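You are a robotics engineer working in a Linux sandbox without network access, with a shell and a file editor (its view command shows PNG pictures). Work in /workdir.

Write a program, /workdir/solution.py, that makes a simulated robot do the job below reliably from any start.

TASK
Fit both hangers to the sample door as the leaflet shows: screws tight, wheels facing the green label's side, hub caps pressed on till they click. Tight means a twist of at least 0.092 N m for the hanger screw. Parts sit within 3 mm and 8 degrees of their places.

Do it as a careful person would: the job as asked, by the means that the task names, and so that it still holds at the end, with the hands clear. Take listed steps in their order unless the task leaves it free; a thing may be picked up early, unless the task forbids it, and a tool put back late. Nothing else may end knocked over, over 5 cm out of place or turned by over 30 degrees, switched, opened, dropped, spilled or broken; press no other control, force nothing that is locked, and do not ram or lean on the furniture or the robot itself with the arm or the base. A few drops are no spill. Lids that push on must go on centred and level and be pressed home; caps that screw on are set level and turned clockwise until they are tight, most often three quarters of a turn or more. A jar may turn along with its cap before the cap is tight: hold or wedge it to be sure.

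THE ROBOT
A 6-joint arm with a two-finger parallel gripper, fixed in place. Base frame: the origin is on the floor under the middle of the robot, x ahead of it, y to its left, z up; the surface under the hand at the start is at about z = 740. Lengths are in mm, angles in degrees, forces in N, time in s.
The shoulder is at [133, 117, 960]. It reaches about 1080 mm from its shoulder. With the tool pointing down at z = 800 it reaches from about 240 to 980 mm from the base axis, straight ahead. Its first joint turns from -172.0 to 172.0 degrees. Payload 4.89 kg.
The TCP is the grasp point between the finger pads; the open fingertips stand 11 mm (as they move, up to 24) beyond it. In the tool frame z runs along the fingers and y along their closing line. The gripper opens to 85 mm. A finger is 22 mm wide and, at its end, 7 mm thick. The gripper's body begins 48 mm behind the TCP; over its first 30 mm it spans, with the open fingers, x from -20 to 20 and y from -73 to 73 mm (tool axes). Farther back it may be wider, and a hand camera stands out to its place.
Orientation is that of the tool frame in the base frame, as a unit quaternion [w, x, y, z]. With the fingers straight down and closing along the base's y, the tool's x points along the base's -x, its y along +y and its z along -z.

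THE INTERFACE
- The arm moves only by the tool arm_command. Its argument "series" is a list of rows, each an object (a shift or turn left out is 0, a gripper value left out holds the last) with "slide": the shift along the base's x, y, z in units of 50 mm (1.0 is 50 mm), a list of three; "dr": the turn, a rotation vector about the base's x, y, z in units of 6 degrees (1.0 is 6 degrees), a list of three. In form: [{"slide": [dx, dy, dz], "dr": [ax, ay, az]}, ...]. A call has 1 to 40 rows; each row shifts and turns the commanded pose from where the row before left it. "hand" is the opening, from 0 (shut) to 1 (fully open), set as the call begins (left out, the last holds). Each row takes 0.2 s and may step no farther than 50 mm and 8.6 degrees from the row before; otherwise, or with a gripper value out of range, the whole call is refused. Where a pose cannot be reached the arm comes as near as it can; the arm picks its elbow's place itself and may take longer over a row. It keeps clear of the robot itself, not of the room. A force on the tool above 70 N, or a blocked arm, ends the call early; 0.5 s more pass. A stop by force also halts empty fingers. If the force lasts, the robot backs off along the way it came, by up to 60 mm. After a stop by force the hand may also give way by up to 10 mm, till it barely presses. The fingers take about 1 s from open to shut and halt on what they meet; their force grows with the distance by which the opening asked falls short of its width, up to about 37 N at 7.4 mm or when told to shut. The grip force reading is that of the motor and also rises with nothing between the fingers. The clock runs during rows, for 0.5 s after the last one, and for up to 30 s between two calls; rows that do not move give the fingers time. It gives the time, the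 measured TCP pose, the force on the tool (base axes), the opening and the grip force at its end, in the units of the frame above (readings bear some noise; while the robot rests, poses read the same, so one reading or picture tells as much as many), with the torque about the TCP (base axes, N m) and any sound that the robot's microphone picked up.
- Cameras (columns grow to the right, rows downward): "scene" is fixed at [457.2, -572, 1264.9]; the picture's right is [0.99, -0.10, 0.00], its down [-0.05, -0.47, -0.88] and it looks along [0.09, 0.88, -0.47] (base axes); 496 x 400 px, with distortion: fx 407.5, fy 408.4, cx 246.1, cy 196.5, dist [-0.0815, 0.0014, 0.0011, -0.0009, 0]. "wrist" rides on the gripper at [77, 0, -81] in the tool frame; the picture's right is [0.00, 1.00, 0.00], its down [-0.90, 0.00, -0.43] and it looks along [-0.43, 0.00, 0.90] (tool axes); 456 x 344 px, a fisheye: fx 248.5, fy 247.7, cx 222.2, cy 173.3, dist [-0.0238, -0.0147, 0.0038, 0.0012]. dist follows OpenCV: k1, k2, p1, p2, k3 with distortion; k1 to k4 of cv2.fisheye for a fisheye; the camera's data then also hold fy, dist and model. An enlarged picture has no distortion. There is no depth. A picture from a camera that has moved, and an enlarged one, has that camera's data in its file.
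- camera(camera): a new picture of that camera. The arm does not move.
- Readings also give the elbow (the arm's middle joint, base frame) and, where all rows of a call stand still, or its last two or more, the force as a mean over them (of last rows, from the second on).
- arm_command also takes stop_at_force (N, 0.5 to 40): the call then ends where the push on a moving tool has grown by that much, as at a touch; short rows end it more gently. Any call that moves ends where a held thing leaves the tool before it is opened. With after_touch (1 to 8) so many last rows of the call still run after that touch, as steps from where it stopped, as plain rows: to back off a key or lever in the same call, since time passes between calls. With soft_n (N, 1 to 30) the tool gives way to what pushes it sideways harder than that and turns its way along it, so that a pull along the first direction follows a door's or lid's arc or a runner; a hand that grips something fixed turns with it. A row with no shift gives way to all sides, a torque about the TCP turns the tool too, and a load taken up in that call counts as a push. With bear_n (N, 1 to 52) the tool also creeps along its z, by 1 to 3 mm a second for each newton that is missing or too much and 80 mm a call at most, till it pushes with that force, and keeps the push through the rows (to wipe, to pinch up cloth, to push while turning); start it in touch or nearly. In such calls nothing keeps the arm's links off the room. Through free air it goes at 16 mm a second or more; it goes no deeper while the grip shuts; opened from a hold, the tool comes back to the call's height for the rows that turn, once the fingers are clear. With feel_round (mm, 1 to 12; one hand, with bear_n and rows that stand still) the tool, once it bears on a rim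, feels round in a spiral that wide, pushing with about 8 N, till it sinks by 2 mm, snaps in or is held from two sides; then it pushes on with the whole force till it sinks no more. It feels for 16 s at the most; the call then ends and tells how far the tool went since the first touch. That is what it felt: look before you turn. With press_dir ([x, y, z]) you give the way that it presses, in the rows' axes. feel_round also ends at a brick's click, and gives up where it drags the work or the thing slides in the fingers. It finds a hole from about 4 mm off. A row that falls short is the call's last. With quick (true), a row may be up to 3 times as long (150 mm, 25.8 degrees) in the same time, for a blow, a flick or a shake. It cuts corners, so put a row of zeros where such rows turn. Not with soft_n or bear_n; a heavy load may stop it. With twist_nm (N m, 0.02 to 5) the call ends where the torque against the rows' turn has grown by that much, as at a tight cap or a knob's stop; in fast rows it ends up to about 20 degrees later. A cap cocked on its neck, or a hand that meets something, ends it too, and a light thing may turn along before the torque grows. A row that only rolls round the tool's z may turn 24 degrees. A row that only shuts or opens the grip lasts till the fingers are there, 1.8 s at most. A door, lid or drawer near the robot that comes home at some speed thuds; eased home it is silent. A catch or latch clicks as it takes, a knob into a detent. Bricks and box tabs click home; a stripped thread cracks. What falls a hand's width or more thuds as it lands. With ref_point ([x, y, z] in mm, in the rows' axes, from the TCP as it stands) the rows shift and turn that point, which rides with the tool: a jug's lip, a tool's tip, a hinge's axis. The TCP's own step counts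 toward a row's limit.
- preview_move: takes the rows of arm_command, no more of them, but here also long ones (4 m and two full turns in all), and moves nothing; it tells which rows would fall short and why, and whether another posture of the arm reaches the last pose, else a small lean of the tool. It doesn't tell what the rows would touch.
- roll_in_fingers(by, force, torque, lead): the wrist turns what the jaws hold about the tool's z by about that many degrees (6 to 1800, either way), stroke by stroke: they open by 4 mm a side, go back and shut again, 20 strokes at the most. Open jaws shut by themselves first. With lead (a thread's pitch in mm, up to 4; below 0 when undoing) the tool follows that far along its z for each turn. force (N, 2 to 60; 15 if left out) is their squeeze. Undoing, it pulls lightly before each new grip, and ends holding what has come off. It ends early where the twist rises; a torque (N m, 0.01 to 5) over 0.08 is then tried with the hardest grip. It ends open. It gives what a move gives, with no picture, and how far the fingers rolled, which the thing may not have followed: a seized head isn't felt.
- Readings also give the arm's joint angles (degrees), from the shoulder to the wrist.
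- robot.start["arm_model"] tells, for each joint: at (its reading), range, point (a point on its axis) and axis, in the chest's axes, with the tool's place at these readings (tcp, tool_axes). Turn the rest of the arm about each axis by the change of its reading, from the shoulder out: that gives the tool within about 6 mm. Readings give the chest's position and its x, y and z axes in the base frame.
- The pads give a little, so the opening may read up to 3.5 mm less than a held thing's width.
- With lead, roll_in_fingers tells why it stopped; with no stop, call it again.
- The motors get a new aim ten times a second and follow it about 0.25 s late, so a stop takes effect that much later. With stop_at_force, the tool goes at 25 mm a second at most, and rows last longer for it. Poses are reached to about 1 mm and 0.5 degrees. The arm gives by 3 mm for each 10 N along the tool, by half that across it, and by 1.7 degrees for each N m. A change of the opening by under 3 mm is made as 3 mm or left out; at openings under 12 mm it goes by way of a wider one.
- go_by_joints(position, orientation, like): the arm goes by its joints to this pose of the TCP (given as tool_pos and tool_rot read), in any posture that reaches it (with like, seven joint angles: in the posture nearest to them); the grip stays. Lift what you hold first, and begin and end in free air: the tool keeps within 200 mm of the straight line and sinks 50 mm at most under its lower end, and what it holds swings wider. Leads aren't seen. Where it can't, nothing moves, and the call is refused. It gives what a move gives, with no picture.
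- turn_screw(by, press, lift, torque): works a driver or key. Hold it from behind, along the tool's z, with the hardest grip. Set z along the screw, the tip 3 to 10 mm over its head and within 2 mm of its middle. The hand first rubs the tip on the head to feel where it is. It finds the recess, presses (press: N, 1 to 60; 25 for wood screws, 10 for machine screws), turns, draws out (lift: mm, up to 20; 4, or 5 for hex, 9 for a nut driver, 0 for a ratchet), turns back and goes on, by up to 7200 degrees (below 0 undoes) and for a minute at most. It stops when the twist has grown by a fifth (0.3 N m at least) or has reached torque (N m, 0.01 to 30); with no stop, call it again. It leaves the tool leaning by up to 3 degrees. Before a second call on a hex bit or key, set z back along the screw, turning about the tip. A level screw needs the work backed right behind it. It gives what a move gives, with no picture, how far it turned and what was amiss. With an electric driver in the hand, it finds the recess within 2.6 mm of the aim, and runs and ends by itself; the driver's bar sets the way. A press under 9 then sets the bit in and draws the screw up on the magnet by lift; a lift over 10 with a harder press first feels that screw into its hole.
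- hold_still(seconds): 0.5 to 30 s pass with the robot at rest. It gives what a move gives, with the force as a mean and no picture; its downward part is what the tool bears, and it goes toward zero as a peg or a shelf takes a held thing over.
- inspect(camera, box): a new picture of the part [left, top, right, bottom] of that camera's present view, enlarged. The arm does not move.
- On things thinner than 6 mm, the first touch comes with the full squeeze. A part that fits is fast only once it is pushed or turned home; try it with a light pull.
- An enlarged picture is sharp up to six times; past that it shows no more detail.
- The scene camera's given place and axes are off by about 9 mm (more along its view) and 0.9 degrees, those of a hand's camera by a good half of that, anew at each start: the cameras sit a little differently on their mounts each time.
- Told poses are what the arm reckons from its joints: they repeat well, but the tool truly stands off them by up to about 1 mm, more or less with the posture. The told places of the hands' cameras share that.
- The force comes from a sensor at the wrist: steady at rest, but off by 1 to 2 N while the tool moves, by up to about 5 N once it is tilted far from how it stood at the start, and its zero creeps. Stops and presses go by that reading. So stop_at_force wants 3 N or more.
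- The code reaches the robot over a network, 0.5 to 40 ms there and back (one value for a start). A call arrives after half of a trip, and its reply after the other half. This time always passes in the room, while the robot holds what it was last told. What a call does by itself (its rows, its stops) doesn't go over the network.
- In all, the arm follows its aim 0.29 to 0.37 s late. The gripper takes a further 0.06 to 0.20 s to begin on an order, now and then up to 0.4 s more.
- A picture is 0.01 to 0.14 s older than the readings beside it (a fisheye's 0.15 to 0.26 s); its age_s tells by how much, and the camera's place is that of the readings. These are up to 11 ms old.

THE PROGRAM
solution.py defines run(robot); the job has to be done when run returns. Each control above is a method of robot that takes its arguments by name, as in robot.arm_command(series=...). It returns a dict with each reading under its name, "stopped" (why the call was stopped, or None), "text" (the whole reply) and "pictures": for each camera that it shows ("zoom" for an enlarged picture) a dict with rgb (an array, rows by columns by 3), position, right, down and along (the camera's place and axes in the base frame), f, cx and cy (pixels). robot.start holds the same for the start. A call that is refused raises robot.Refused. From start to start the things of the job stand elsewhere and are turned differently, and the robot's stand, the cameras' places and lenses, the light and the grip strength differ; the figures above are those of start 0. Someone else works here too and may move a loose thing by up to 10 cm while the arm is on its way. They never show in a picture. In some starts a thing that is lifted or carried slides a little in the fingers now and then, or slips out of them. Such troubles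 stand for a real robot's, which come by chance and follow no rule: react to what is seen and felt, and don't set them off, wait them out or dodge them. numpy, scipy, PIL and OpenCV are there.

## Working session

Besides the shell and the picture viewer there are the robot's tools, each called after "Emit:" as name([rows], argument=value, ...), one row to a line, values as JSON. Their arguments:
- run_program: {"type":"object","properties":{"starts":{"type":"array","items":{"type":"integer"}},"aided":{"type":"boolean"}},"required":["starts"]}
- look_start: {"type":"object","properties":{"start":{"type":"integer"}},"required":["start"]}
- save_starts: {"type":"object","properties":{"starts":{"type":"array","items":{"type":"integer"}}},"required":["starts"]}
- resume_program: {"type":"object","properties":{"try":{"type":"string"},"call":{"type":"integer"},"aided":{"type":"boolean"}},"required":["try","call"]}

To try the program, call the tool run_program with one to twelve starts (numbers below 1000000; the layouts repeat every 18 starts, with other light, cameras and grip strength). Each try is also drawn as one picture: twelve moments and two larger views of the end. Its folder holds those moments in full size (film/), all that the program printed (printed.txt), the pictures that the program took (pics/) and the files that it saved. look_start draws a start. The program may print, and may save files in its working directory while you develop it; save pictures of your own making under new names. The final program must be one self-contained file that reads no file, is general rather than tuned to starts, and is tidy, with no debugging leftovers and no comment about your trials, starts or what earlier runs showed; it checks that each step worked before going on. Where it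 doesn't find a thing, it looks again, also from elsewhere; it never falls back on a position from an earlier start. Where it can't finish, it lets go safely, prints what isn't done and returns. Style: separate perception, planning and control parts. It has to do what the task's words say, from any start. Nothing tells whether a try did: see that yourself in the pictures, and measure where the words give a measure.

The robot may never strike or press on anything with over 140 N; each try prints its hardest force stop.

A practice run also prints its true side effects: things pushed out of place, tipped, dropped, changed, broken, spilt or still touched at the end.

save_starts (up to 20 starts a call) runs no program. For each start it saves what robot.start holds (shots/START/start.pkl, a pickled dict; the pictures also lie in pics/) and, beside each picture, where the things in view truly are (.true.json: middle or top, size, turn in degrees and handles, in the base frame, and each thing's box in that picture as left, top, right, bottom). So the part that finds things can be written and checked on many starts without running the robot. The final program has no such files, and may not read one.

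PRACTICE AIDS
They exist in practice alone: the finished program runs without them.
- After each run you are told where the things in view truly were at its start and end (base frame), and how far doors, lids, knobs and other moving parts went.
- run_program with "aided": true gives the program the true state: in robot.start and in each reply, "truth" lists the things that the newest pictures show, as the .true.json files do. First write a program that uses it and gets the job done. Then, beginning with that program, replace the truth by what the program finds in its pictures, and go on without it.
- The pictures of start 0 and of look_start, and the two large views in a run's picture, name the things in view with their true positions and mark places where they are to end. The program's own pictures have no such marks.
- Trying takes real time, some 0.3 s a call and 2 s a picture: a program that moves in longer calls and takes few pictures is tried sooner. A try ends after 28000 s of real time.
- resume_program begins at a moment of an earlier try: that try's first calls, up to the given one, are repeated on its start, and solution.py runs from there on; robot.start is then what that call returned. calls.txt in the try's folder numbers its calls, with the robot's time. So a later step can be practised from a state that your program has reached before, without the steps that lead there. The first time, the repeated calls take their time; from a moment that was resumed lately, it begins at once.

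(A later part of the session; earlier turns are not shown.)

```bash
cd /workdir && cat src/d_scene.py
```

```text
# =====================================================================================
# Perception: finding the things
# =====================================================================================

SLIVER = 4.3


def tints(view):
    """Log colour channels, balanced so that the picture's greys come out equal."""
    level = np.log(cv2.GaussianBlur(view.rgb, (0, 0), 0.8).astype(np.float32) + 12)
    tint = level - level.mean(2, keepdims=True)
    flat = tint[::4, ::4].reshape(-1, 3)
    cast = np.zeros(3)
    for _ in range(3):
        off = np.linalg.norm(flat - cast, axis=1)
        cast = np.median(flat[off <= np.median(off)], axis=0)
    return np.moveaxis(level - cast.astype(np.float32), 2, 0)


def patches(mask, join, least):
    """The pixels (column, row) of each connected patch of a mask, the largest first."""
    count, labels = cv2.connectedComponents(grown(mask, join).astype(np.uint8))
    found = [np.argwhere((labels == i) & mask)[:, ::-1].astype(float) for i in range(1, count)]
    return sorted((pixels for pixels in found if len(pixels) >= least), key=len, reverse=True)


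def green_labels(view, table):
    """Rough door poses for the green patches that could be its label."""
    red, green, blue = tints(view)
    for pixels in patches((green - red > 0.07) & (green - blue > 0.02) & (2 * green - red - blue > 0.17), 2, 15)[:6]:
        spots = view.on_level(pixels, table + DOOR_HEIGHT + LABEL[:, 2].mean())[:, :2]
        middle = spots.mean(0)
        along = np.linalg.svd(spots - middle, full_matrices=False)[2][0]
        if 55 < np.ptp(spots @ along) < 150 and norm(middle) < 1200:
            yaw = heading(along) + 180 * (rot(Z, heading(along))[:2, 1] @ (view.eye[:2] - middle) < 0)
            yield pose([*middle, table + DOOR_HEIGHT], rot(Z, yaw)) @ pose([0, -17.5, 0])


def find_door(view, table):
    """The door's pose, or None."""
    for guess in green_labels(view, table):
        tries = [slide_search([view], DOOR, guess @ turned(Z, turn), X, Y, 15, 2.5) for turn in np.arange(-15, 16, 1.5)]
        T = fit_pose([view], DOOR, max(tries, key=lambda found: found[1])[0], (10, 10, 5, 0, 0, 3), reaches=(8, 5, 3, 2))
        if edge_score([view], DOOR, T)[0] > 0.4:
            return T
    return None


def rim_contrast(views, poses, width):
    """For each pose, how much of a leaflet's rim would be seen brighter than what lies round it."""
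    across, up = np.linspace(-195, 195, 16), np.linspace(15, 200, 8)
    total = count = 0
    for view in views:
        level = np.log(cv2.GaussianBlur(view.rgb, (0, 0), 0.7).mean(2, dtype=np.float32) + 25)
        level[view.covered()] = np.nan
        level[[0, -1]] = level[:, [0, -1]] = np.nan
        sides = []
        for d in (width, -width):
            rim = np.vstack([np.c_[across, 0 * across, 0 * across + d]] + [np.c_[0 * up + s * (210 - d), 0 * up, up] for s in (-1, 1)])
            points = carry(LEAFLET_LEAN, rim) @ np.swapaxes(poses[:, :3, :3], 1, 2) + poses[:, None, :3, 3]
            sides.append(view.sample(level, view.pixels(points)))
        step = sides[0] - sides[1]
        total, count = total + np.nansum(np.clip(step / 0.35, -1, 1), axis=1), count + np.isfinite(step).sum(1)
    return total / np.maximum(count, 30)


def find_leaflet(views, door, table):
    """The pose of the leaflet behind the door, or None."""
    T = pose([*carry(door, [0, -230, 0])[:2], table], door[:3, :3])
    for reach, step, width in (((320, 140, 39), (10, 10, 3), 10), ((15, 15, 4.5), (1.5, 1.5, 0.75), 3.5)):
        x, y, yaw = (v.ravel() for v in np.meshgrid(*(np.arange(-r, r + s / 2, s) for r, s in zip(reach, step))))
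        poses = np.tile(np.eye(4), (len(x), 1, 1))
        poses[:, :3, :3], poses[:, 0, 3], poses[:, 1, 3] = axis_turns(Z, yaw), x, y
        scores = rim_contrast(views, T @ poses, width)
        T = T @ poses[scores.argmax()]
    return T if scores.max() > 0.5 else None


def find_driver(view, table):
    """The pose of the block with the driver standing in it, or None."""
    red, green, blue = tints(view)
    for pixels in patches((blue - red > 0.45) & (blue - green > 0.2), 2, 60)[:2]:
        spot = view.on_level(pixels.mean(0), table + 190)
        if len(pixels) > 700 * view.scale(spot) ** 2:
            guess = pose([*spot[:2], table])
            tries = [slide_search([view], PARKED_DRIVER, guess @ turned(Z, yaw), X, Y, 21, 3) for yaw in range(0, 180, 5)]
            T = fit_pose([view], PARKED_DRIVER, max(tries, key=lambda found: found[1])[0], (8, 8, 0, 0, 0, 5), reaches=(5, 3, 2, 1.5))
            score, length = edge_score([view], PARKED_DRIVER, T)
            if score > 0.5 and length > 400:
                return T
    return None


def calibrate(views, told, door):
    """The camera's mount and the door's pose that best explain all these views of the door."""
    def residuals(x):
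        out = [x / [5, 5, 10, 0.7, 0.7, 0.7, 20, 20, 5, 0.1, 0.1, 3] * 0.5]
        for view, found in zip(views, matches):
            view.T = view.tool @ told @ small_pose(x[:6])
            out.append(edge_misfit(view, door @ small_pose(x[6:]), found) * np.sqrt(found[3] / 8))
        return np.concatenate(out)

    x = np.zeros(12)
    for reach in (14, 3, 0):
        matches = []
        for view in views:
            T = door @ small_pose(x[6:])
            if reach:
                T = slide_search([view], DOOR, T, view.T[:3, 0], view.T[:3, 1], reach, 1)[0]
            T = fit_pose([view], DOOR, T, np.array([2, 2, 2, 0.3, 0.3, 0.3]) * (0.3 + reach / 5))
            matches.append(match_edges(view, DOOR, T, 0.35))
        x = least_squares(residuals, x, loss="soft_l1", f_scale=0.1).x
        residuals(x)
    return told @ small_pose(x[:6]), door @ small_pose(x[6:])


def split_table(view, door, table):
    """Masks of the bare table and of the unknown things on it."""
    scale = view.scale(view.on_level(view.size / 2, table))
    spots = carry(inv(door), view.on_level(np.dstack(np.meshgrid(*map(np.arange, view.size))), table))
    shown = ((spots > WORK_SPACE.min(0)) & (spots < WORK_SPACE.max(0))).all(2) & ~view.covered()
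    gx, gy, noise = view.slopes(float(np.clip(round(0.5 * scale), 1, 3)))
    calm = shown & ~grown(grown(np.sqrt((gx * gx + gy * gy).sum(2)) > 0.075 + 2 * noise, 2 * scale), -2 * scale)
    labels, count = ndimage.label(calm)
    if not count:
        return calm, calm
    index = np.arange(1, count + 1)
    areas = ndimage.sum(calm, labels, index) / scale ** 2
    colours = np.array([ndimage.mean(channel, labels, index) for channel in tints(view)]).T
    off = colours - colours[np.argmax(areas / (1 + (np.ptp(colours, axis=1) / 0.1) ** 2))]
    alike = (np.ptp(off, axis=1) < 0.1) & (np.abs(off.mean(1)) < 0.6)
    cut = ndimage.maximum(grown(~np.pad(shown, 1), 2)[1:-1, 1:-1], labels, index)
    bare = np.r_[False, alike & ((areas > 1500) | cut)][labels]
    if not bare.any():
        return bare, bare
    top = cv2.fillConvexPoly(np.zeros(bare.shape, np.uint8), cv2.convexHull(cv2.findNonZero(bare.astype(np.uint8))), 1) > 0
    return bare, thick(grown(top, -5 * scale) & shown & ~bare, 3.5 * scale)


def thick(mask, pixels):
    """The mask without its thin parts."""
    return grown(grown(np.pad(mask, 1), -pixels), pixels)[1:-1, 1:-1]


def pieces(mask):
    labels, count = ndimage.label(mask)
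    return [labels == i for i in range(1, count + 1)]


def footprint(view, blob, table):
    """The pose and the half sizes of the least rectangle on the table round a blob."""
    spots = view.on_level(np.argwhere(blob)[:, ::-1], table + 4)[:, :2]
    middle, size, angle = cv2.minAreaRect(spots.astype(np.float32))
    return pose([*middle, table], rot(Z, angle)), np.array(size) / 2


def lies(view, kind, rest, place, reach):
    """The likeliest poses of a part that lies in that way within reach of a place on the table."""
    size = kind.shape.radius
    turns = 1 if kind.round and abs(rest[2, 2]) > 0.99 else int(24 + 0.6 * size)
    tries = [slide_search([view], kind.shape, place @ turned(Z, 360 * i / turns) @ rest, place[:3, 0], place[:3, 1], reach, 0.7 + size / 40)
             for i in range(turns)]
    return [T for T, _ in sorted(tries, key=lambda found: -found[1])[:3]]


def likeness(view, kind, T, blob, bare, colours):
    """0 to 1: how much a blob looks like a part at this pose with bare table round it."""
    scale = view.scale(carry(T, kind.shape.middle))
    own = view.silhouette(kind.shape, T)
    body, seam = own & ~view.covered(), grown(own, 8 * scale) & ~grown(own, 5 * scale) & ~view.covered()
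    if body.sum() < 0.5 * own.sum() or not seam.any() or not kind.colour(*np.median(colours[body], axis=0)):
        return 0.0
    whole = grown(own, 5 * scale)[blob].mean() > 0.72
    return edge_score([view], kind.shape, T)[0] * (1 - bare[body].mean()) * min(1.0, bare[seam].mean() / 0.6) - 0.17 * (not whole)


def identify(view, blob, bare, table):
    """The part that a blob shows, or None."""
    red, green, blue = (channel - np.median(channel[bare]) for channel in tints(view))
    colours = np.dstack([red - green, green - blue, (red + green + blue) / 3])
    place, halves = footprint(view, blob, table)
    samples = colours[blob][::1 + int(blob.sum()) // 200]
    kinds = [kind for kind in KINDS if halves.max() > 0.6 * kind.shape.radius and np.mean([kind.colour(*c) for c in samples]) > 0.08]
    for usual in (True, False):
        found = []
        for kind in kinds:
            reach = np.clip(halves + 2 - 0.5 * kind.shape.radius, 4 + kind.shape.radius / 8, 40)
            for rest in kind.rests[:1] if usual else kind.rests[1:]:
                fits = [fit_pose([view], kind.shape, T, (3, 3, 0, 0, 0, 8), reaches=(2, 1.2, 0.7)) for T in lies(view, kind, rest, place, reach)]
                found += [(likeness(view, kind, T, blob, bare, colours), kind, T) for T in fits]
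        score, kind, T = max(found, key=lambda f: f[0] + f[1].shape.radius / 400, default=(0, None, None))
        log('identify', place[:2, 3].round(), halves.round(), usual, {k.name: round(max(f[0] for f in found if f[1] is k), 2) for k in kinds})  #DBG
        if score > (0.42 if usual else 0.52):
            return Thing(kind.shape, T, kind)
    return None


def things_at(view, spot, radius, door, table):
    """The parts and other things that show within a radius of a spot."""
    found = []
    for _ in range(4):
        bare, things = split_table(view, door, table)
        near = view.silhouette(Shape([lathe((radius, 0), (radius, 1), n=12)], step=100), pose(spot))
        blobs = [blob for blob in pieces(things) if (blob & near).any()]
        part = next(filter(None, (identify(view, blob, bare, table) for blob in blobs if footprint(view, blob, table)[1].max() < 75)), None)
        if part is None:
            break
        found.append(part)
        view.blockers.append((part.shape, part.T, 2.0))
    for blob in blobs if part is None else ():
        place, halves = footprint(view, blob, table)
        if halves.min() > SLIVER:
            found.append(Thing(Shape([box(*halves - 1, (0, min(30, 2.2 * halves.min())))], step=100), place))
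    return found


def find_lie(views, kind, middle, table):
    """The exact pose of a loose part, however it lies, from close views; None if it is not there."""
    found = []
    for rest in kind.rests:
        for T in lies(views[0], kind, rest, pose([*middle[:2], table]), 5 + kind.shape.radius / 5):
            T = fit_pose(views, kind.shape, T, (3, 3, 0, 0, 0, 8))
            score, length = edge_score(views, kind.shape, T)
            found.append(((score - 0.3) * length * (1.15 if rest is kind.rests[0] else 1.0), score, T))
    log('lie', kind.name, [(round(f[0]), round(f[1], 2)) for f in (max((f for f in found if np.allclose(f[2][2, :3], r[2, :3], atol=.01)), key=lambda f: f[0]) for r in kind.rests)])  #DBG
    _, score, T = max(found, key=lambda f: f[0])
    return T if score > 0.4 else None


def find_astray(views, kind, place, reach):
    """The pose of a part that rests on or against something near a place, or None. The first view is from above."""
    shape, found = kind.shape, []
    for rest in kind.rests[:1] if kind is SCREWS else kind.rests:
        for T in lies(views[0], kind, rest, place, reach):
            T = fit_pose(views[:1], shape, T, (3, 3, 0, 0, 0, 8))
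            ray = unit(views[0].eye - carry(T, shape.middle))
            T = slide_search(views[1:], shape, shifted(T, 10 * ray), ray, X, (13, 0), 1)[0]
            T = fit_pose(views, shape, T, (3, 3, 3, 10, 10, 8), reaches=(3, 3, 2, 1.2, 0.7, 0.4))
            scores, lengths = zip(*(edge_score([view], shape, T) for view in views))
            found.append((min(scores) * min(1.0, min(lengths) / (4.5 * shape.radius)), T))
    score, T = max(found, key=lambda f: f[0])
    log('astray', kind.name, place[:3, 3].round(), round(score, 2), carry(T, shape.middle), T[2, :3], draw=(views[1], shape, T))  #DBG
    return T if score > 0.5 else None


def find_in_hand(views, shape, G, centre):
    """Where a held shape sits in the tool frame, having perhaps slid or turned between the pads; and the score.

    A small shift along the line of sight hardly shows, so it is assumed only where nothing else fits as well."""
    tool = views[0].tool
    ray = unit(carry(tool @ G, shape.middle) - views[0].eye)
    across = unit(np.cross(tool[:3, 1], ray))
    axes = np.c_[across, np.cross(ray, across), ray]
    pivot, reaches = pose(carry(G, centre)), (1.2, 0.7, 0.4, 0.3)
    stride = min(3.0, np.degrees(1.6 / np.hypot(*carry(inv(pivot) @ G, shape.corners)[:, ::2].T).max()))
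    turns = [tool @ pivot @ turned(Y, stride * i) @ inv(pivot) @ G for i in range(-12, 13)]
    slid = max((slide_search(views, shape, T, across, ray, 12, (0.6, 1.5)) for T in turns), key=lambda found: found[1])[0]
    guesses = ((tool @ G, 0, 0), (tool @ G, 0, 5), (slid, 3, 5))
    fits = [fit_pose(views, shape, T, (1, 0.3, along, 0.2, turn, 0.2), axes, reaches) for T, along, turn in guesses]
    scores = [edge_score(views, shape, T)[0] for T in fits]
    best = int(np.argmax(scores - np.array([0, 0.025, 0.06])))
    log('in hand', np.array(scores), best, [(((carry(T, centre) - carry(tool @ G, centre)) @ axes)[::2].round(1), round(turn_vector(inv(tool) @ T @ inv(G))[1], 1)) for T in fits])  #DBG
    return inv(tool) @ fits[best], scores[best]


def find_fitted(view, shape, home, way, depth):
    """The pose of a part at or short of its home, and the score."""
    side, fits = unit(np.cross(way, home[:3, 3] - view.eye)), []
    for short in np.arange(0, depth + 2, 4):
        start = slide_search([view], shape, shifted(home, -way * short), way, X, (2.5, 0), 0.25)[0]
        T = fit_pose([view], shape, start, (0.5, 0, 1.5, 2, 2, 1), np.c_[side, np.cross(way, side), way])
        score, length = edge_score([view], shape, T)
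        fits.append((T, score * ((T - home)[:3, 3] @ way < 2 and length > 3 * shape.radius)))
    return max(fits, key=lambda fit: fit[1])
```

```bash
cd /workdir && cat src/e_plan.py src/e_qgrasp.py
```

```text
# =====================================================================================
# Planning: the arm's joints, clearances and routes
# =====================================================================================

class Kinematics:
    """Closed-form joints of the arm, elbow up and wrist as at the start."""

    def __init__(self, start):
        model = start["arm_model"]
        chest, axes = np.array(start["chest position"]), np.array(model["axis"])
        points = np.array(model["point"]) + chest
        self.foot = points[0]
        self.offsets = (points - self.foot) @ axes[1]
        flat = points - self.offsets[:, None] * axes[1]
        self.upper, self.fore = norm(flat[3] - flat[1]), norm(flat[4] - flat[3])
        self.neck = float((points[5] - points[6]) @ axes[5])
        self.hand = float((model["tcp"] + chest - points[5]) @ axes[6])
        self.limits = np.delete(np.array(model["range"]), 2, axis=0)

    def joints(self, poses):
        """Joint angles for each pose; not a number where it is out of reach."""
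        tool_x, tool_z = poses[:, :3, 0], poses[:, :3, 2]
        centre = poses[:, :3, 3] - self.hand * tool_z - self.foot
        with np.errstate(invalid="ignore", divide="ignore"):
            q1 = np.arctan2(centre[:, 1], centre[:, 0]) - np.arcsin(self.offsets[5] / np.hypot(*centre[:, :2].T))
            out, side = np.c_[np.cos(q1), np.sin(q1), 0 * q1], np.c_[-np.sin(q1), np.cos(q1), 0 * q1]
            roll = np.arcsin(-(tool_z * side).sum(1))
            pitch = np.arctan2(-(tool_z * out).sum(1), -tool_z[:, 2])
            neck = np.cos(pitch)[:, None] * out - np.sin(pitch)[:, None] * Z
            wrist = centre - self.neck * neck
            r, z = (wrist * out).sum(1), wrist[:, 2]
            q3 = np.arccos((r * r + z * z - self.upper ** 2 - self.fore ** 2) / (2 * self.upper * self.fore))
            q2 = np.arctan2(r, z) - np.arctan2(self.fore * np.sin(q3), self.upper + self.fore * np.cos(q3))
            q6 = np.arctan2((tool_x * np.cross(neck, tool_z)).sum(1), -(tool_x * neck).sum(1))
        return np.degrees(np.c_[q1, q2, q3, q2 + q3 - pitch, roll + np.pi / 2, q6])

    @staticmethod
    def wrist_axes(q):
        return axis_turns(Z, q[:, 0]) @ axis_turns(Y, q[:, 1] + q[:, 2] - q[:, 3])

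    def orientation(self, q):
        return self.wrist_axes(q) @ axis_turns(-X, q[:, 4] - 90) @ DOWN @ axis_turns(Z, q[:, 5])

    def slack(self, q):
        """How many degrees each posture keeps from joint limits and from awkward postures."""
        room = np.minimum(q - self.limits[:, 0], self.limits[:, 1] - q).min(1)
        elbow_at_body = 2 * np.maximum(24 - q[:, 0], q[:, 1] + 13)
        awkward = np.min([q[:, 2] - 15, q[:, 4] - 15, 160 - q[:, 2], q[:, 3] + 20, 250 - q[:, 3], elbow_at_body], axis=0)
        return np.nan_to_num(np.minimum(room, awkward), nan=-90)

    def links(self, q):
        """Boxes round the upper arm, the forearm and two wrist housings."""
        turn = axis_turns(Z, q[:, 0])
        upper, fore, wrist = turn @ axis_turns(Y, q[:, 1]), turn @ axis_turns(Y, q[:, 1] + q[:, 2]), self.wrist_axes(q)
        elbow = self.foot + self.upper * upper[:, :, 2]
        end, side = elbow + self.fore * fore[:, :, 2], turn[:, :, 1]
        centres = [(self.foot + elbow) / 2 + self.offsets[1] * side, (elbow + end) / 2 + self.offsets[3] * side,
                   end + 30 * side, end + self.offsets[5] * side + 15 * wrist[:, :, 0]]
        halves = [(60, 65, self.upper / 2 + 60), (48, 55, self.fore / 2 + 42), (45, 75, 45), (75, 45, 45)]
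        return np.stack(centres, 1), np.stack([upper, fore, wrist, wrist], 1), np.array(halves, float)


class Planner:
    """Finds poses and routes that keep clear of what stands in the room."""

    def __init__(self, kinematics, bench):
        self.kinematics, self.bench = kinematics, bench
        self.zones = {"stand": Boxes.round(box((-300, 175), 200, (0, 810)), box((-100, 190), 200, (810, 1030)))}

    def obstacles(self, without=()):
        """The zones to keep out of and the things on the bench, but for the given zone names and things."""
        zones = [boxes for name, boxes in self.zones.items() if name not in without]
        return Boxes.join(*zones, *(thing.boxes for thing in self.bench.things if thing not in without))

    def slack(self, poses):
        return self.kinematics.slack(self.kinematics.joints(np.reshape(poses, (-1, 4, 4))))

    def clearance(self, poses, body, without=(), table_margin=0.0, least_slack=2.0):
        """For each tool pose, the least gap between the arm with this body and the room; negative out of reach."""
        poses = np.reshape(poses, (-1, 4, 4))
        q = self.kinematics.joints(poses)
        ok = self.kinematics.slack(q) > least_slack
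        out = np.full(len(poses), -99.0)
        if not ok.any():
            return out
        poses, n = poses[ok], int(ok.sum())
        centres = np.einsum("nij,bj->nbi", poses[:, :3, :3], body.centres) + poses[:, None, :3, 3]
        hand = centres, poses[:, None, :3, :3] @ body.axes, body.halves
        least = []
        for (centres, axes, halves), skip, spare in ((hand, without, 0), (self.kinematics.links(q[ok]), ("stand",), 8)):
            halves = np.broadcast_to(halves, centres.shape)
            gaps = self.obstacles(skip).gaps(centres.reshape(-1, 3), axes.reshape(-1, 3, 3), halves.reshape(-1, 3))
            height = centres[..., 2] - (np.abs(axes[..., 2, :]) * halves).sum(2) - self.bench.table
            least += [gaps.reshape(n, -1).min(1) - spare, height.min(1) - spare + (0 if spare else table_margin)]
        out[ok] = np.min(least, axis=0)
        return out

    def line(self, A, B, step=10.0):
        """Poses from A to B: the TCP on a straight line, the tool turned so that no joint passes its end."""
        qa, qb = self.kinematics.joints(np.array([A, B]))
        if not np.isfinite([qa, qb]).all():
            return np.array([blend(A, B, t) for t in np.linspace(0, 1, 2 + int(norm(B[:3, 3] - A[:3, 3]) / step))])
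        direct = norm(turn_vector(B @ inv(A)))
        around = norm(np.r_[(qb - qa)[4], (qb - qa)[5] - (qb - qa)[0], (qb - qa)[1:4] @ [1, 1, -1]])
        t = np.linspace(0, 1, 2 + int(max(norm(B[:3, 3] - A[:3, 3]), 3.9 * max(direct, around)) / step))[:, None]
        poses = np.tile(np.eye(4), (len(t), 1, 1))
        poses[:, :3, 3] = A[:3, 3] + t * (B[:3, 3] - A[:3, 3])
        if around < 150 and around < 1.3 * direct + 15:
            poses[:, :3, :3] = Rotation.from_rotvec(t * np.radians(turn_vector(B @ inv(A)))).as_matrix() @ A[:3, :3]
            if self.smooth(poses) and self.slack(poses).min() > 2:
                return poses
        poses[:, :3, :3] = self.kinematics.orientation(qa + t * (qb - qa))
        return poses

    def smooth(self, poses):
        q = self.kinematics.joints(poses)
        return bool(np.isfinite(q).all() and np.abs(np.diff(q, axis=0)).max() < 20)

    def ways(self, A, B):
        """Lists of corner poses between A and B, the lowest and shortest first."""
        def raised(T, z):
            return pose([*T[:2, 3], max(z, T[2, 3])], T[:3, :3])

        def upright(T, z):
            q = self.kinematics.joints(T[None])
            q[:, 3], q[:, 4], q[:, 5] = q[:, 1] + q[:, 2], 90, np.clip(q[:, 5], -120, 120)
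            return pose([*T[:2, 3], z], self.kinematics.orientation(np.nan_to_num(q))[0])

        yield []
        top = max(A[2, 3], B[2, 3])
        heights = [top] + [z for z in self.bench.table + np.array([90, 130, 170, 210, 260, 310, 370, 440, 520]) if z > top + 10]
        for z in heights:
            yield [raised(A, z), raised(B, z)]
            yield [raised(A, z), pose(raised(B, z)[:3, 3], A[:3, :3]), raised(B, z)]
            yield [raised(A, z), pose(raised(A, z)[:3, 3], B[:3, :3]), raised(B, z)]
        for z in heights:
            yield [raised(A, z), upright(A, z), upright(B, z), raised(B, z)]
            backs = [shifted(T, -60 * T[:3, 2]) for T in (A, B)]
            yield [backs[0], raised(backs[0], z), raised(backs[1], z), backs[1]]
            yield [backs[0], upright(backs[0], z), upright(backs[1], z), backs[1]]

    @staticmethod
    def search(A, B, clear):
        """Lists of corner poses between A and B, found by growing a random tree from each end."""
        chance, trees = np.random.default_rng(0), ([[A]], [[B]])
        for i in range(400):
            mine, other = trees[i % 2], trees[1 - i % 2]
            branch = mine[chance.integers(len(mine))]
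            step = small_pose(chance.choice([20, 50, 120]) * chance.normal([0, 0, 0.6, 0, 0, 0], [1, 1, 0.7, 0.1, 0.1, 0.3]))
            T = pose(branch[-1][:3, 3] + step[:3, 3], step[:3, :3] @ branch[-1][:3, :3])
            if not clear(branch[-1], T):
                continue
            mine.append(branch + [T])
            for rest in sorted(other, key=lambda tip: norm((tip[-1] - T)[:2, 3]) - 2 * tip[-1][2, 3] + 60 * chance.normal())[:2]:
                if clear(T, rest[-1]):
                    stops, corners = (branch + [T] + rest[::-1])[::1 - 2 * (i % 2)], [A]
                    for here, ahead in zip(stops[1:], stops[2:]):
                        corners += [here] * (not clear(corners[-1], ahead))
                    yield corners[1:]

    def routes(self, A, B, body, without=()):
        """Clear routes from A to B, each a list of straight legs (arrays of poses).

        They may come as near to things as their ends are, close to those ends."""
        least_slack = min(2.0, self.slack(A)[0] - 1)
        ends = self.clearance([A, B], body, without, 0, least_slack)
        if ends[1] < 0:
            return
        for margin, ways in ((14, self.ways), (14, None), (6, self.ways), (6, None)):
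            def clear(start, end):
                leg = self.line(start, end)
                away = np.linalg.norm(leg[:, None, :3, 3] - np.array([A, B])[:, :3, 3], axis=2)
                wanted = np.minimum(margin, (ends + margin / 100 * np.maximum(away - 30, 0)).min(1)) - 0.6
                return self.smooth(leg) and (self.clearance(leg, body, without, 0, least_slack) >= wanted).all()

            for corners in ways(A, B) if ways else self.search(A, B, clear):
                stops = [A] + [T for before, T in zip([A] + corners, corners + [B]) if not np.allclose(before, T, atol=1e-3)]
                if all(clear(*pair) for pair in zip(stops, stops[1:])):
                    yield [self.line(*pair) for pair in zip(stops, stops[1:])]

    def viewpoints(self, point, radius, distance, mount, body, now, wish=Z, without=(), margin=18.0):
        """Tool poses with a free view of a ball, the best first. wish: the direction to look from."""
        sides = [Z] + [rot(Z, a) @ rot(Y, t) @ Z for t in (12, 24, 36, 48, 60, 75) for a in range(0, 360, 30 if t < 30 else 20)]
        sides = np.array([unit(wish)] + sides)
        rim = point + np.vstack([ring(radius, 0, n=6), [0, 0, 0]])
        cameras, costs, screens = [], [], self.obstacles(("unknown", "litter", "walls", *without))
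        for side in sides:
            for farther in (1.0, 1.25, 1.55, 1.9):
                eye = point + distance * farther * side
                hidden = screens.hide(rim, eye)
                cameras += [pose(eye, swing(Z, side) @ DOWN)] * bool(not hidden[-1])
                costs += [angle_between(side, wish) / 14 + 4 * (farther - 1) + 0.8 * hidden.sum()] * bool(not hidden[-1])
        rolls = np.array([turned(Z, a) @ inv(mount) for a in range(0, 360, 20)])
        poses = (np.reshape(cameras, (-1, 1, 4, 4)) @ rolls).reshape(-1, 4, 4)
        q = self.kinematics.joints(poses)
        slack = self.kinematics.slack(q)
        effort = np.nan_to_num(np.abs(q - self.kinematics.joints(now[None]))).max(1)
        costs = np.repeat(costs, len(rolls)) + effort / 130 + np.maximum(25 - slack, 0) / 10 + 2 * (1 + poses[:, 2, 2])
        order = [i for i in np.argsort(costs) if slack[i] > 6]
        for first in range(0, len(order), 200):
            batch = poses[order[first:first + 200]]
            yield from batch[self.clearance(batch, body) > margin]


# =====================================================================================
# Planning: how to hold a part
# =====================================================================================

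HOVER, STANDOFF, WITHDRAW, POKE_STANDOFF = 50.0, 22.0, 35.0, 14.0
PAD_GAP, PAD_BITE, FAIR_HOLD = 0.9, 10.0, 5.0
LEANS, ROUGH_LEANS = (0, 12, 24, 31, 38, 45, 52), (0, 6, 12, 18, 25, 33, 42)

# G: the part's pose in the tool frame; gap: the height of the pads' lowest corner over the table.
Hold = namedtuple("Hold", "G grip opening gap cost rough")


def pad_places(lean, height, anywhere):
    """Where on a leaning pad, from its lower edge and from its tip, a point at that height may be pinched; with costs."""
    sin, cos = np.sin(np.radians(lean)), np.cos(np.radians(lean))
    sides = [min(11, height / (2 * sin)) if lean else 11] + [3.5, 18.5] * (anywhere or not lean)
    places = [(side, min((height - side * sin) / cos, PAD_BITE), 0.5 * (i > 0)) for i, side in enumerate(sides)]
    return [place for place in places if place[1] > 1.5]


def true_grips(part):
    """The grips of a part's kind that have a level closing line as it lies, with their costs."""
    grips = {}
    for (rank, grip), twin, sign in itertools.product(enumerate(part.kind.grips), part.kind.twins, (1, -1)):
        grip = Grip(carry(twin, grip.centre), sign * twin[:3, :3] @ grip.axis, grip.width)
        if abs(part.T[2, :3] @ grip.axis) < 0.05:
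            grips.setdefault((rank, *grip.axis.round(2)), (grip, 1.5 * rank))
    return list(grips.values())


def rough_grips(part):
    """Grips from all sides, good only for lifting a part out of a tight place, with their costs."""
    points, grips = carry(part.T, part.shape.points), []
    height = part.bottom + min(7.0, 0.7 * np.ptp(points[:, 2]))
    for yaw in range(0, 360, 10):
        across, axis = rot(Z, yaw).T[:2]
        span = (points[np.abs((points - part.middle) @ across) < 12] - part.middle) @ axis
        centre, width = [*(part.middle + axis * (span.min() + span.max()) / 2)[:2], height], 2 * np.ceil(np.ptp(span) / 2)
        grips.append((Grip(carry(inv(part.T), centre), axis @ part.T[:3, :3], width), width / 20))
    return grips


class Grasper:
    """Chooses holds that are free both where a part lies and where it is to go."""

    def __init__(self, planner):
        self.planner, self.bench = planner, planner.bench

    def awkwardness(self, poses):
        return np.maximum(20 - self.planner.slack(poses), 0) / 12

    def tool_poses(self, part, rough):
        """Tool poses for all ways to pinch a part: pose, grip, gap and cost."""
        leans, best_lean = (ROUGH_LEANS, 0) if rough else (LEANS, part.kind.lean)
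        for (grip, cost), lean, camera_low in itertools.product(rough_grips(part) if rough else true_grips(part), leans, (False, True)):
            centre, axis = carry(part.T, grip.centre), part.T[:3, :3] @ grip.axis
            R = rot(Z, heading(axis) - 90) @ rot(Y, lean) @ DOWN @ rot(Z, 180 * camera_low)
            height = centre[2] - part.bottom
            for side, depth, extra in pad_places(lean, height - PAD_GAP, rough) if lean or not camera_low else ():
                on_pad = np.array([(side - 11) * (-1 if camera_low else 1), 0, finger_reach(grip.width) - depth])
                gap = height - side * np.sin(np.radians(lean)) - depth * np.cos(np.radians(lean))
                yield pose(centre - R @ on_pad, R), grip, gap, cost + abs(lean - best_lean) / 12 + 2.0 * camera_low + extra

    def holds(self, part, former=None, rough=False):
        """The holds that the hand can reach where the part lies, the best first."""
        options, holds = list(self.tool_poses(part, rough)), []
        beneath = [thing for thing in self.bench.loose if part.astray and thing.gap(part.middle) < 3]
        for width, spare in itertools.product({option[1].width for option in options}, (12, 7)):
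            chosen = [option for option in options if option[1].width == width]
            poses, opening = np.array([option[0] for option in chosen]), float(np.clip(width + spare, 15, 85))
            body, without = hand_boxes(opening, width), ("litter", part, former, *beneath)
            room = np.min([self.planner.clearance(pose([0, 0, z]) @ poses, body, without, 6) for z in (0, HOVER / 2, HOVER)], axis=0)
            costs = np.maximum(5 - room, 0) / 2 + self.awkwardness(poses) + 1.2 * (spare < 10)
            holds += [Hold(inv(W) @ part.T, grip, opening, gap, cost + more, rough)
                      for (W, grip, gap, cost), more, free in zip(chosen, costs, room) if free > 1]
        return sorted(holds, key=lambda hold: hold.cost)

    def goals(self, site, hold, least_room=0.6):
        """The poses for a held part at its site that leave the hand free, with their costs, the best first."""
        homes = self.bench.door @ site.place @ np.array(site.kind.twins)
        poses, way = homes @ inv(hold.G), self.bench.door[:3, :3] @ site.way
        fine = np.flatnonzero(poses[:, 2, 2] < 0.2)
        homes, poses = homes[fine], poses[fine]
        outside, withdrawn = poses.copy(), poses @ pose([0, 0, -WITHDRAW])
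        outside[:, :3, 3] -= way * (site.depth + STANDOFF)
        body = hand_boxes(hold.opening, hold.grip.width)
        room = np.min([self.planner.clearance(each, body) for each in (poses, outside, withdrawn)], axis=0)
        costs = np.maximum(4 - room, 0) / 3 + self.awkwardness(poses) + 2 * (1 + poses[:, 2, 2])
        return [(homes[i], costs[i]) for i in np.argsort(costs) if room[i] > least_room]

    def direct_holds(self, part, site, former=None):
        """The holds with which a part can go straight to its site, the best first."""
        known, rated = {}, []
        for hold in self.holds(part, former):
            G = hold.G
            key = hold.opening, *(np.r_[G[:3, 2], G[:3, 3]] if part.kind.round else G.ravel()).round(1)
            if key not in known:
                known[key] = self.goals(site, hold)[:1]
            rated += [hold._replace(cost=hold.cost + cost) for _, cost in known[key]]
        return sorted(rated, key=lambda hold: hold.cost)

    def pokes(self, point, way, now):
        """Tool poses that have the foremost edge of the shut fingertips at a point, the best first."""
        level = abs(way[2]) < 0.5
        sides = [unit(np.cross(way, Z))] if level else [rot(Z, a) @ X for a in range(0, 360, 30)]
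        poses = []
        for side, lean, sign in itertools.product(sides, (38, 50, 62, 74) if level else (20,), (1, -1)):
            z = rot(side, -lean) @ way
            R = np.c_[np.cross(sign * side, z), sign * side, z]
            poses.append(pose(point - R @ [11 * np.sign(R[:, 0] @ way), 0, finger_reach(0)], R))
        poses = np.array(poses)
        room = self.planner.clearance(pose(-way * POKE_STANDOFF) @ poses, hand_boxes(0))
        costs = self.awkwardness(poses) + np.array([norm(turn_vector(W @ inv(now))) for W in poses]) / 40
        return [poses[i] for i in np.argsort(costs) if room[i] > 2]

    @staticmethod
    def laying(kind, hold, rest):
        """How a held part can be brought to lie that way with the hand above it: its pose and how far it has to drop."""
        pads = np.vstack(finger_solids(hold.grip.width))
        for twin in kind.twins:
            W = rest @ twin @ inv(hold.G)
            if W[2, 2] < -0.5 and abs(W[2, 1]) < 0.05:
                drop = max(0.0, 0.5 - carry(W, pads)[:, 2].min())
                if drop < 10:
                    return rest @ twin, drop
        return None

    @staticmethod
    def as_it_lies(part):
        """A part's pose with its middle over the origin and its lowest point at that height."""
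        return shifted(part.T, -np.r_[part.middle[:2], part.bottom])

    def set_downs(self, hold, lying, drop, spots):
        """Poses for a held part on free spots, the best first."""
        places = np.array([pose([*spot[:2], self.bench.table], rot(Z, yaw)) @ lying for spot in spots for yaw in range(0, 360, 30)])
        poses, body = pose([0, 0, drop]) @ places @ inv(hold.G), hand_boxes(hold.opening, hold.grip.width)
        room = np.min([self.planner.clearance(pose([0, 0, z]) @ poses, body, ("litter",), 12) for z in (0, HOVER)], axis=0)
        costs = self.awkwardness(poses) + np.repeat(np.arange(len(spots)), 12) / 10
        return [places[i] for i in np.argsort(costs) if room[i] > 7]

    def room(self, points, without=()):
        """How far points on the table are from the things there and from the bounds of the table's front half."""
        x, y, _ = carry(inv(self.bench.door), points).T
        bounds = [480 - np.abs(x), y + 190, WORK_SPACE[:, 1].max() - 30 - y]
        return np.min(bounds + [thing.gap(points) for thing in self.bench.things if thing not in without], axis=0)

    def free_spots(self, near, without=()):
        """Spots on the table in front of the door with much room round them, the nearest first."""
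        cells = self.bench.cells()
        cells = cells[carry(inv(self.bench.door), cells)[:, 1] > 0]
        spots = []
        for cell in cells[np.argsort(np.linalg.norm(cells - near, axis=1) / 12 - np.minimum(self.room(cells, without), 80))]:
            spots += [cell] * (len(spots) < 8 and all(norm(cell - spot) > 50 for spot in spots))
        return spots

    def staging(self, part, site):
        """A hold, a place and a drop for laying a part anew, so that it gets nearer to a good hold for its site."""
        kind, spots = part.kind, self.free_spots(part.middle, (part,))
        present = int(np.argmax([max(rest[2, :3] @ (part.T @ twin)[2, :3] for twin in kind.twins) for rest in kind.rests]))
        holds = self.holds(part)
        for rank, rest in enumerate(kind.rests[:present + 1]):
            layings = filter(lambda pair: pair[1], ((hold, self.laying(kind, hold, rest)) for hold in holds))
            for hold, (lying, drop) in itertools.islice(layings, 0, 60, 3):
                for T in self.set_downs(hold, lying, drop, spots)[:60:5]:
                    if self.promising(Thing(kind.shape, T, kind), kind.rests[:rank], site, part):
                        return hold, T, drop
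        return None

    def promising(self, part, better_rests, site, former):
        """Whether a part lying so could go on to its site, or be laid in a better way."""
        if better_rests:
            return any(self.laying(part.kind, hold, rest) for hold in self.holds(part, former) for rest in better_rests)
        return any(hold.cost < FAIR_HOLD for hold in self.direct_holds(part, site, former))

    def shoves(self, part):
        """Ways to push a part into the open with the shut fingers: the tool's first pose and its shift, the best first."""
        others, corners = self.planner.obstacles(("litter", part)), carry(part.T, part.shape.corners) - part.middle
        pads, options = np.vstack(finger_solids(0)[::3]), []
        pads = np.vstack([pads[pads[:, 2] > 10], pads[pads[:, 2] > 10] - [0, 0, 12]])
        for azimuth, length in itertools.product(range(0, 360, 15), (30, 50, 75)):
            way = rot(Z, azimuth) @ X
            swept = [part.boxes.at(pose(way * t)) for t in np.linspace(0, length, 7)]
            gaps = [others.gaps(boxes.centres, boxes.axes, boxes.halves).min() for boxes in swept]
            gain = np.diff(np.minimum(self.room(part.middle + np.outer([0, length], way), (part,)), 70))[0]
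            if min(gaps) < min(gaps[0], 3) - 0.5 or gain < 8:
                continue
            for turn, lean, flip in itertools.product(range(0, 360, 90), (0, 14, 30, 45), (0, 180)):
                R = rot(Z, azimuth + turn) @ rot(Y, lean) @ DOWN @ rot(Z, flip)
                tip = pads @ R.T
                low = tip[tip[:, 2] < tip[:, 2].min() + 3].mean(0)
                back = (corners @ way).min() - 3 - ((tip - low) @ way).max()
                p = [*(part.middle + back * way - low)[:2], part.bottom + 1.6 - tip[:, 2].min()]
                options.append((pose(p, R), way * (length - back + (corners @ way).min() - 7), lean / 30 + flip / 180 - gain / 10))
        if not options:
            return []
        poses, shifts, costs = (np.array(column) for column in zip(*options))
        stages = [poses + np.array([pose(t * d + [0, 0, z]) - np.eye(4) for d in shifts])
                  for t, z in ((0, HOVER), (0, HOVER / 2), (0, 0), (0.33, 0), (0.67, 0), (1, 0), (1, HOVER))]
        room = np.min([self.planner.clearance(each, hand_boxes(0), ("litter", part), 6) for each in stages], axis=0)
        costs += np.maximum(5 - room, 0) / 2 + self.awkwardness(poses)
        return [(poses[i], shifts[i]) for i in np.argsort(costs) if room[i] > 1]
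```

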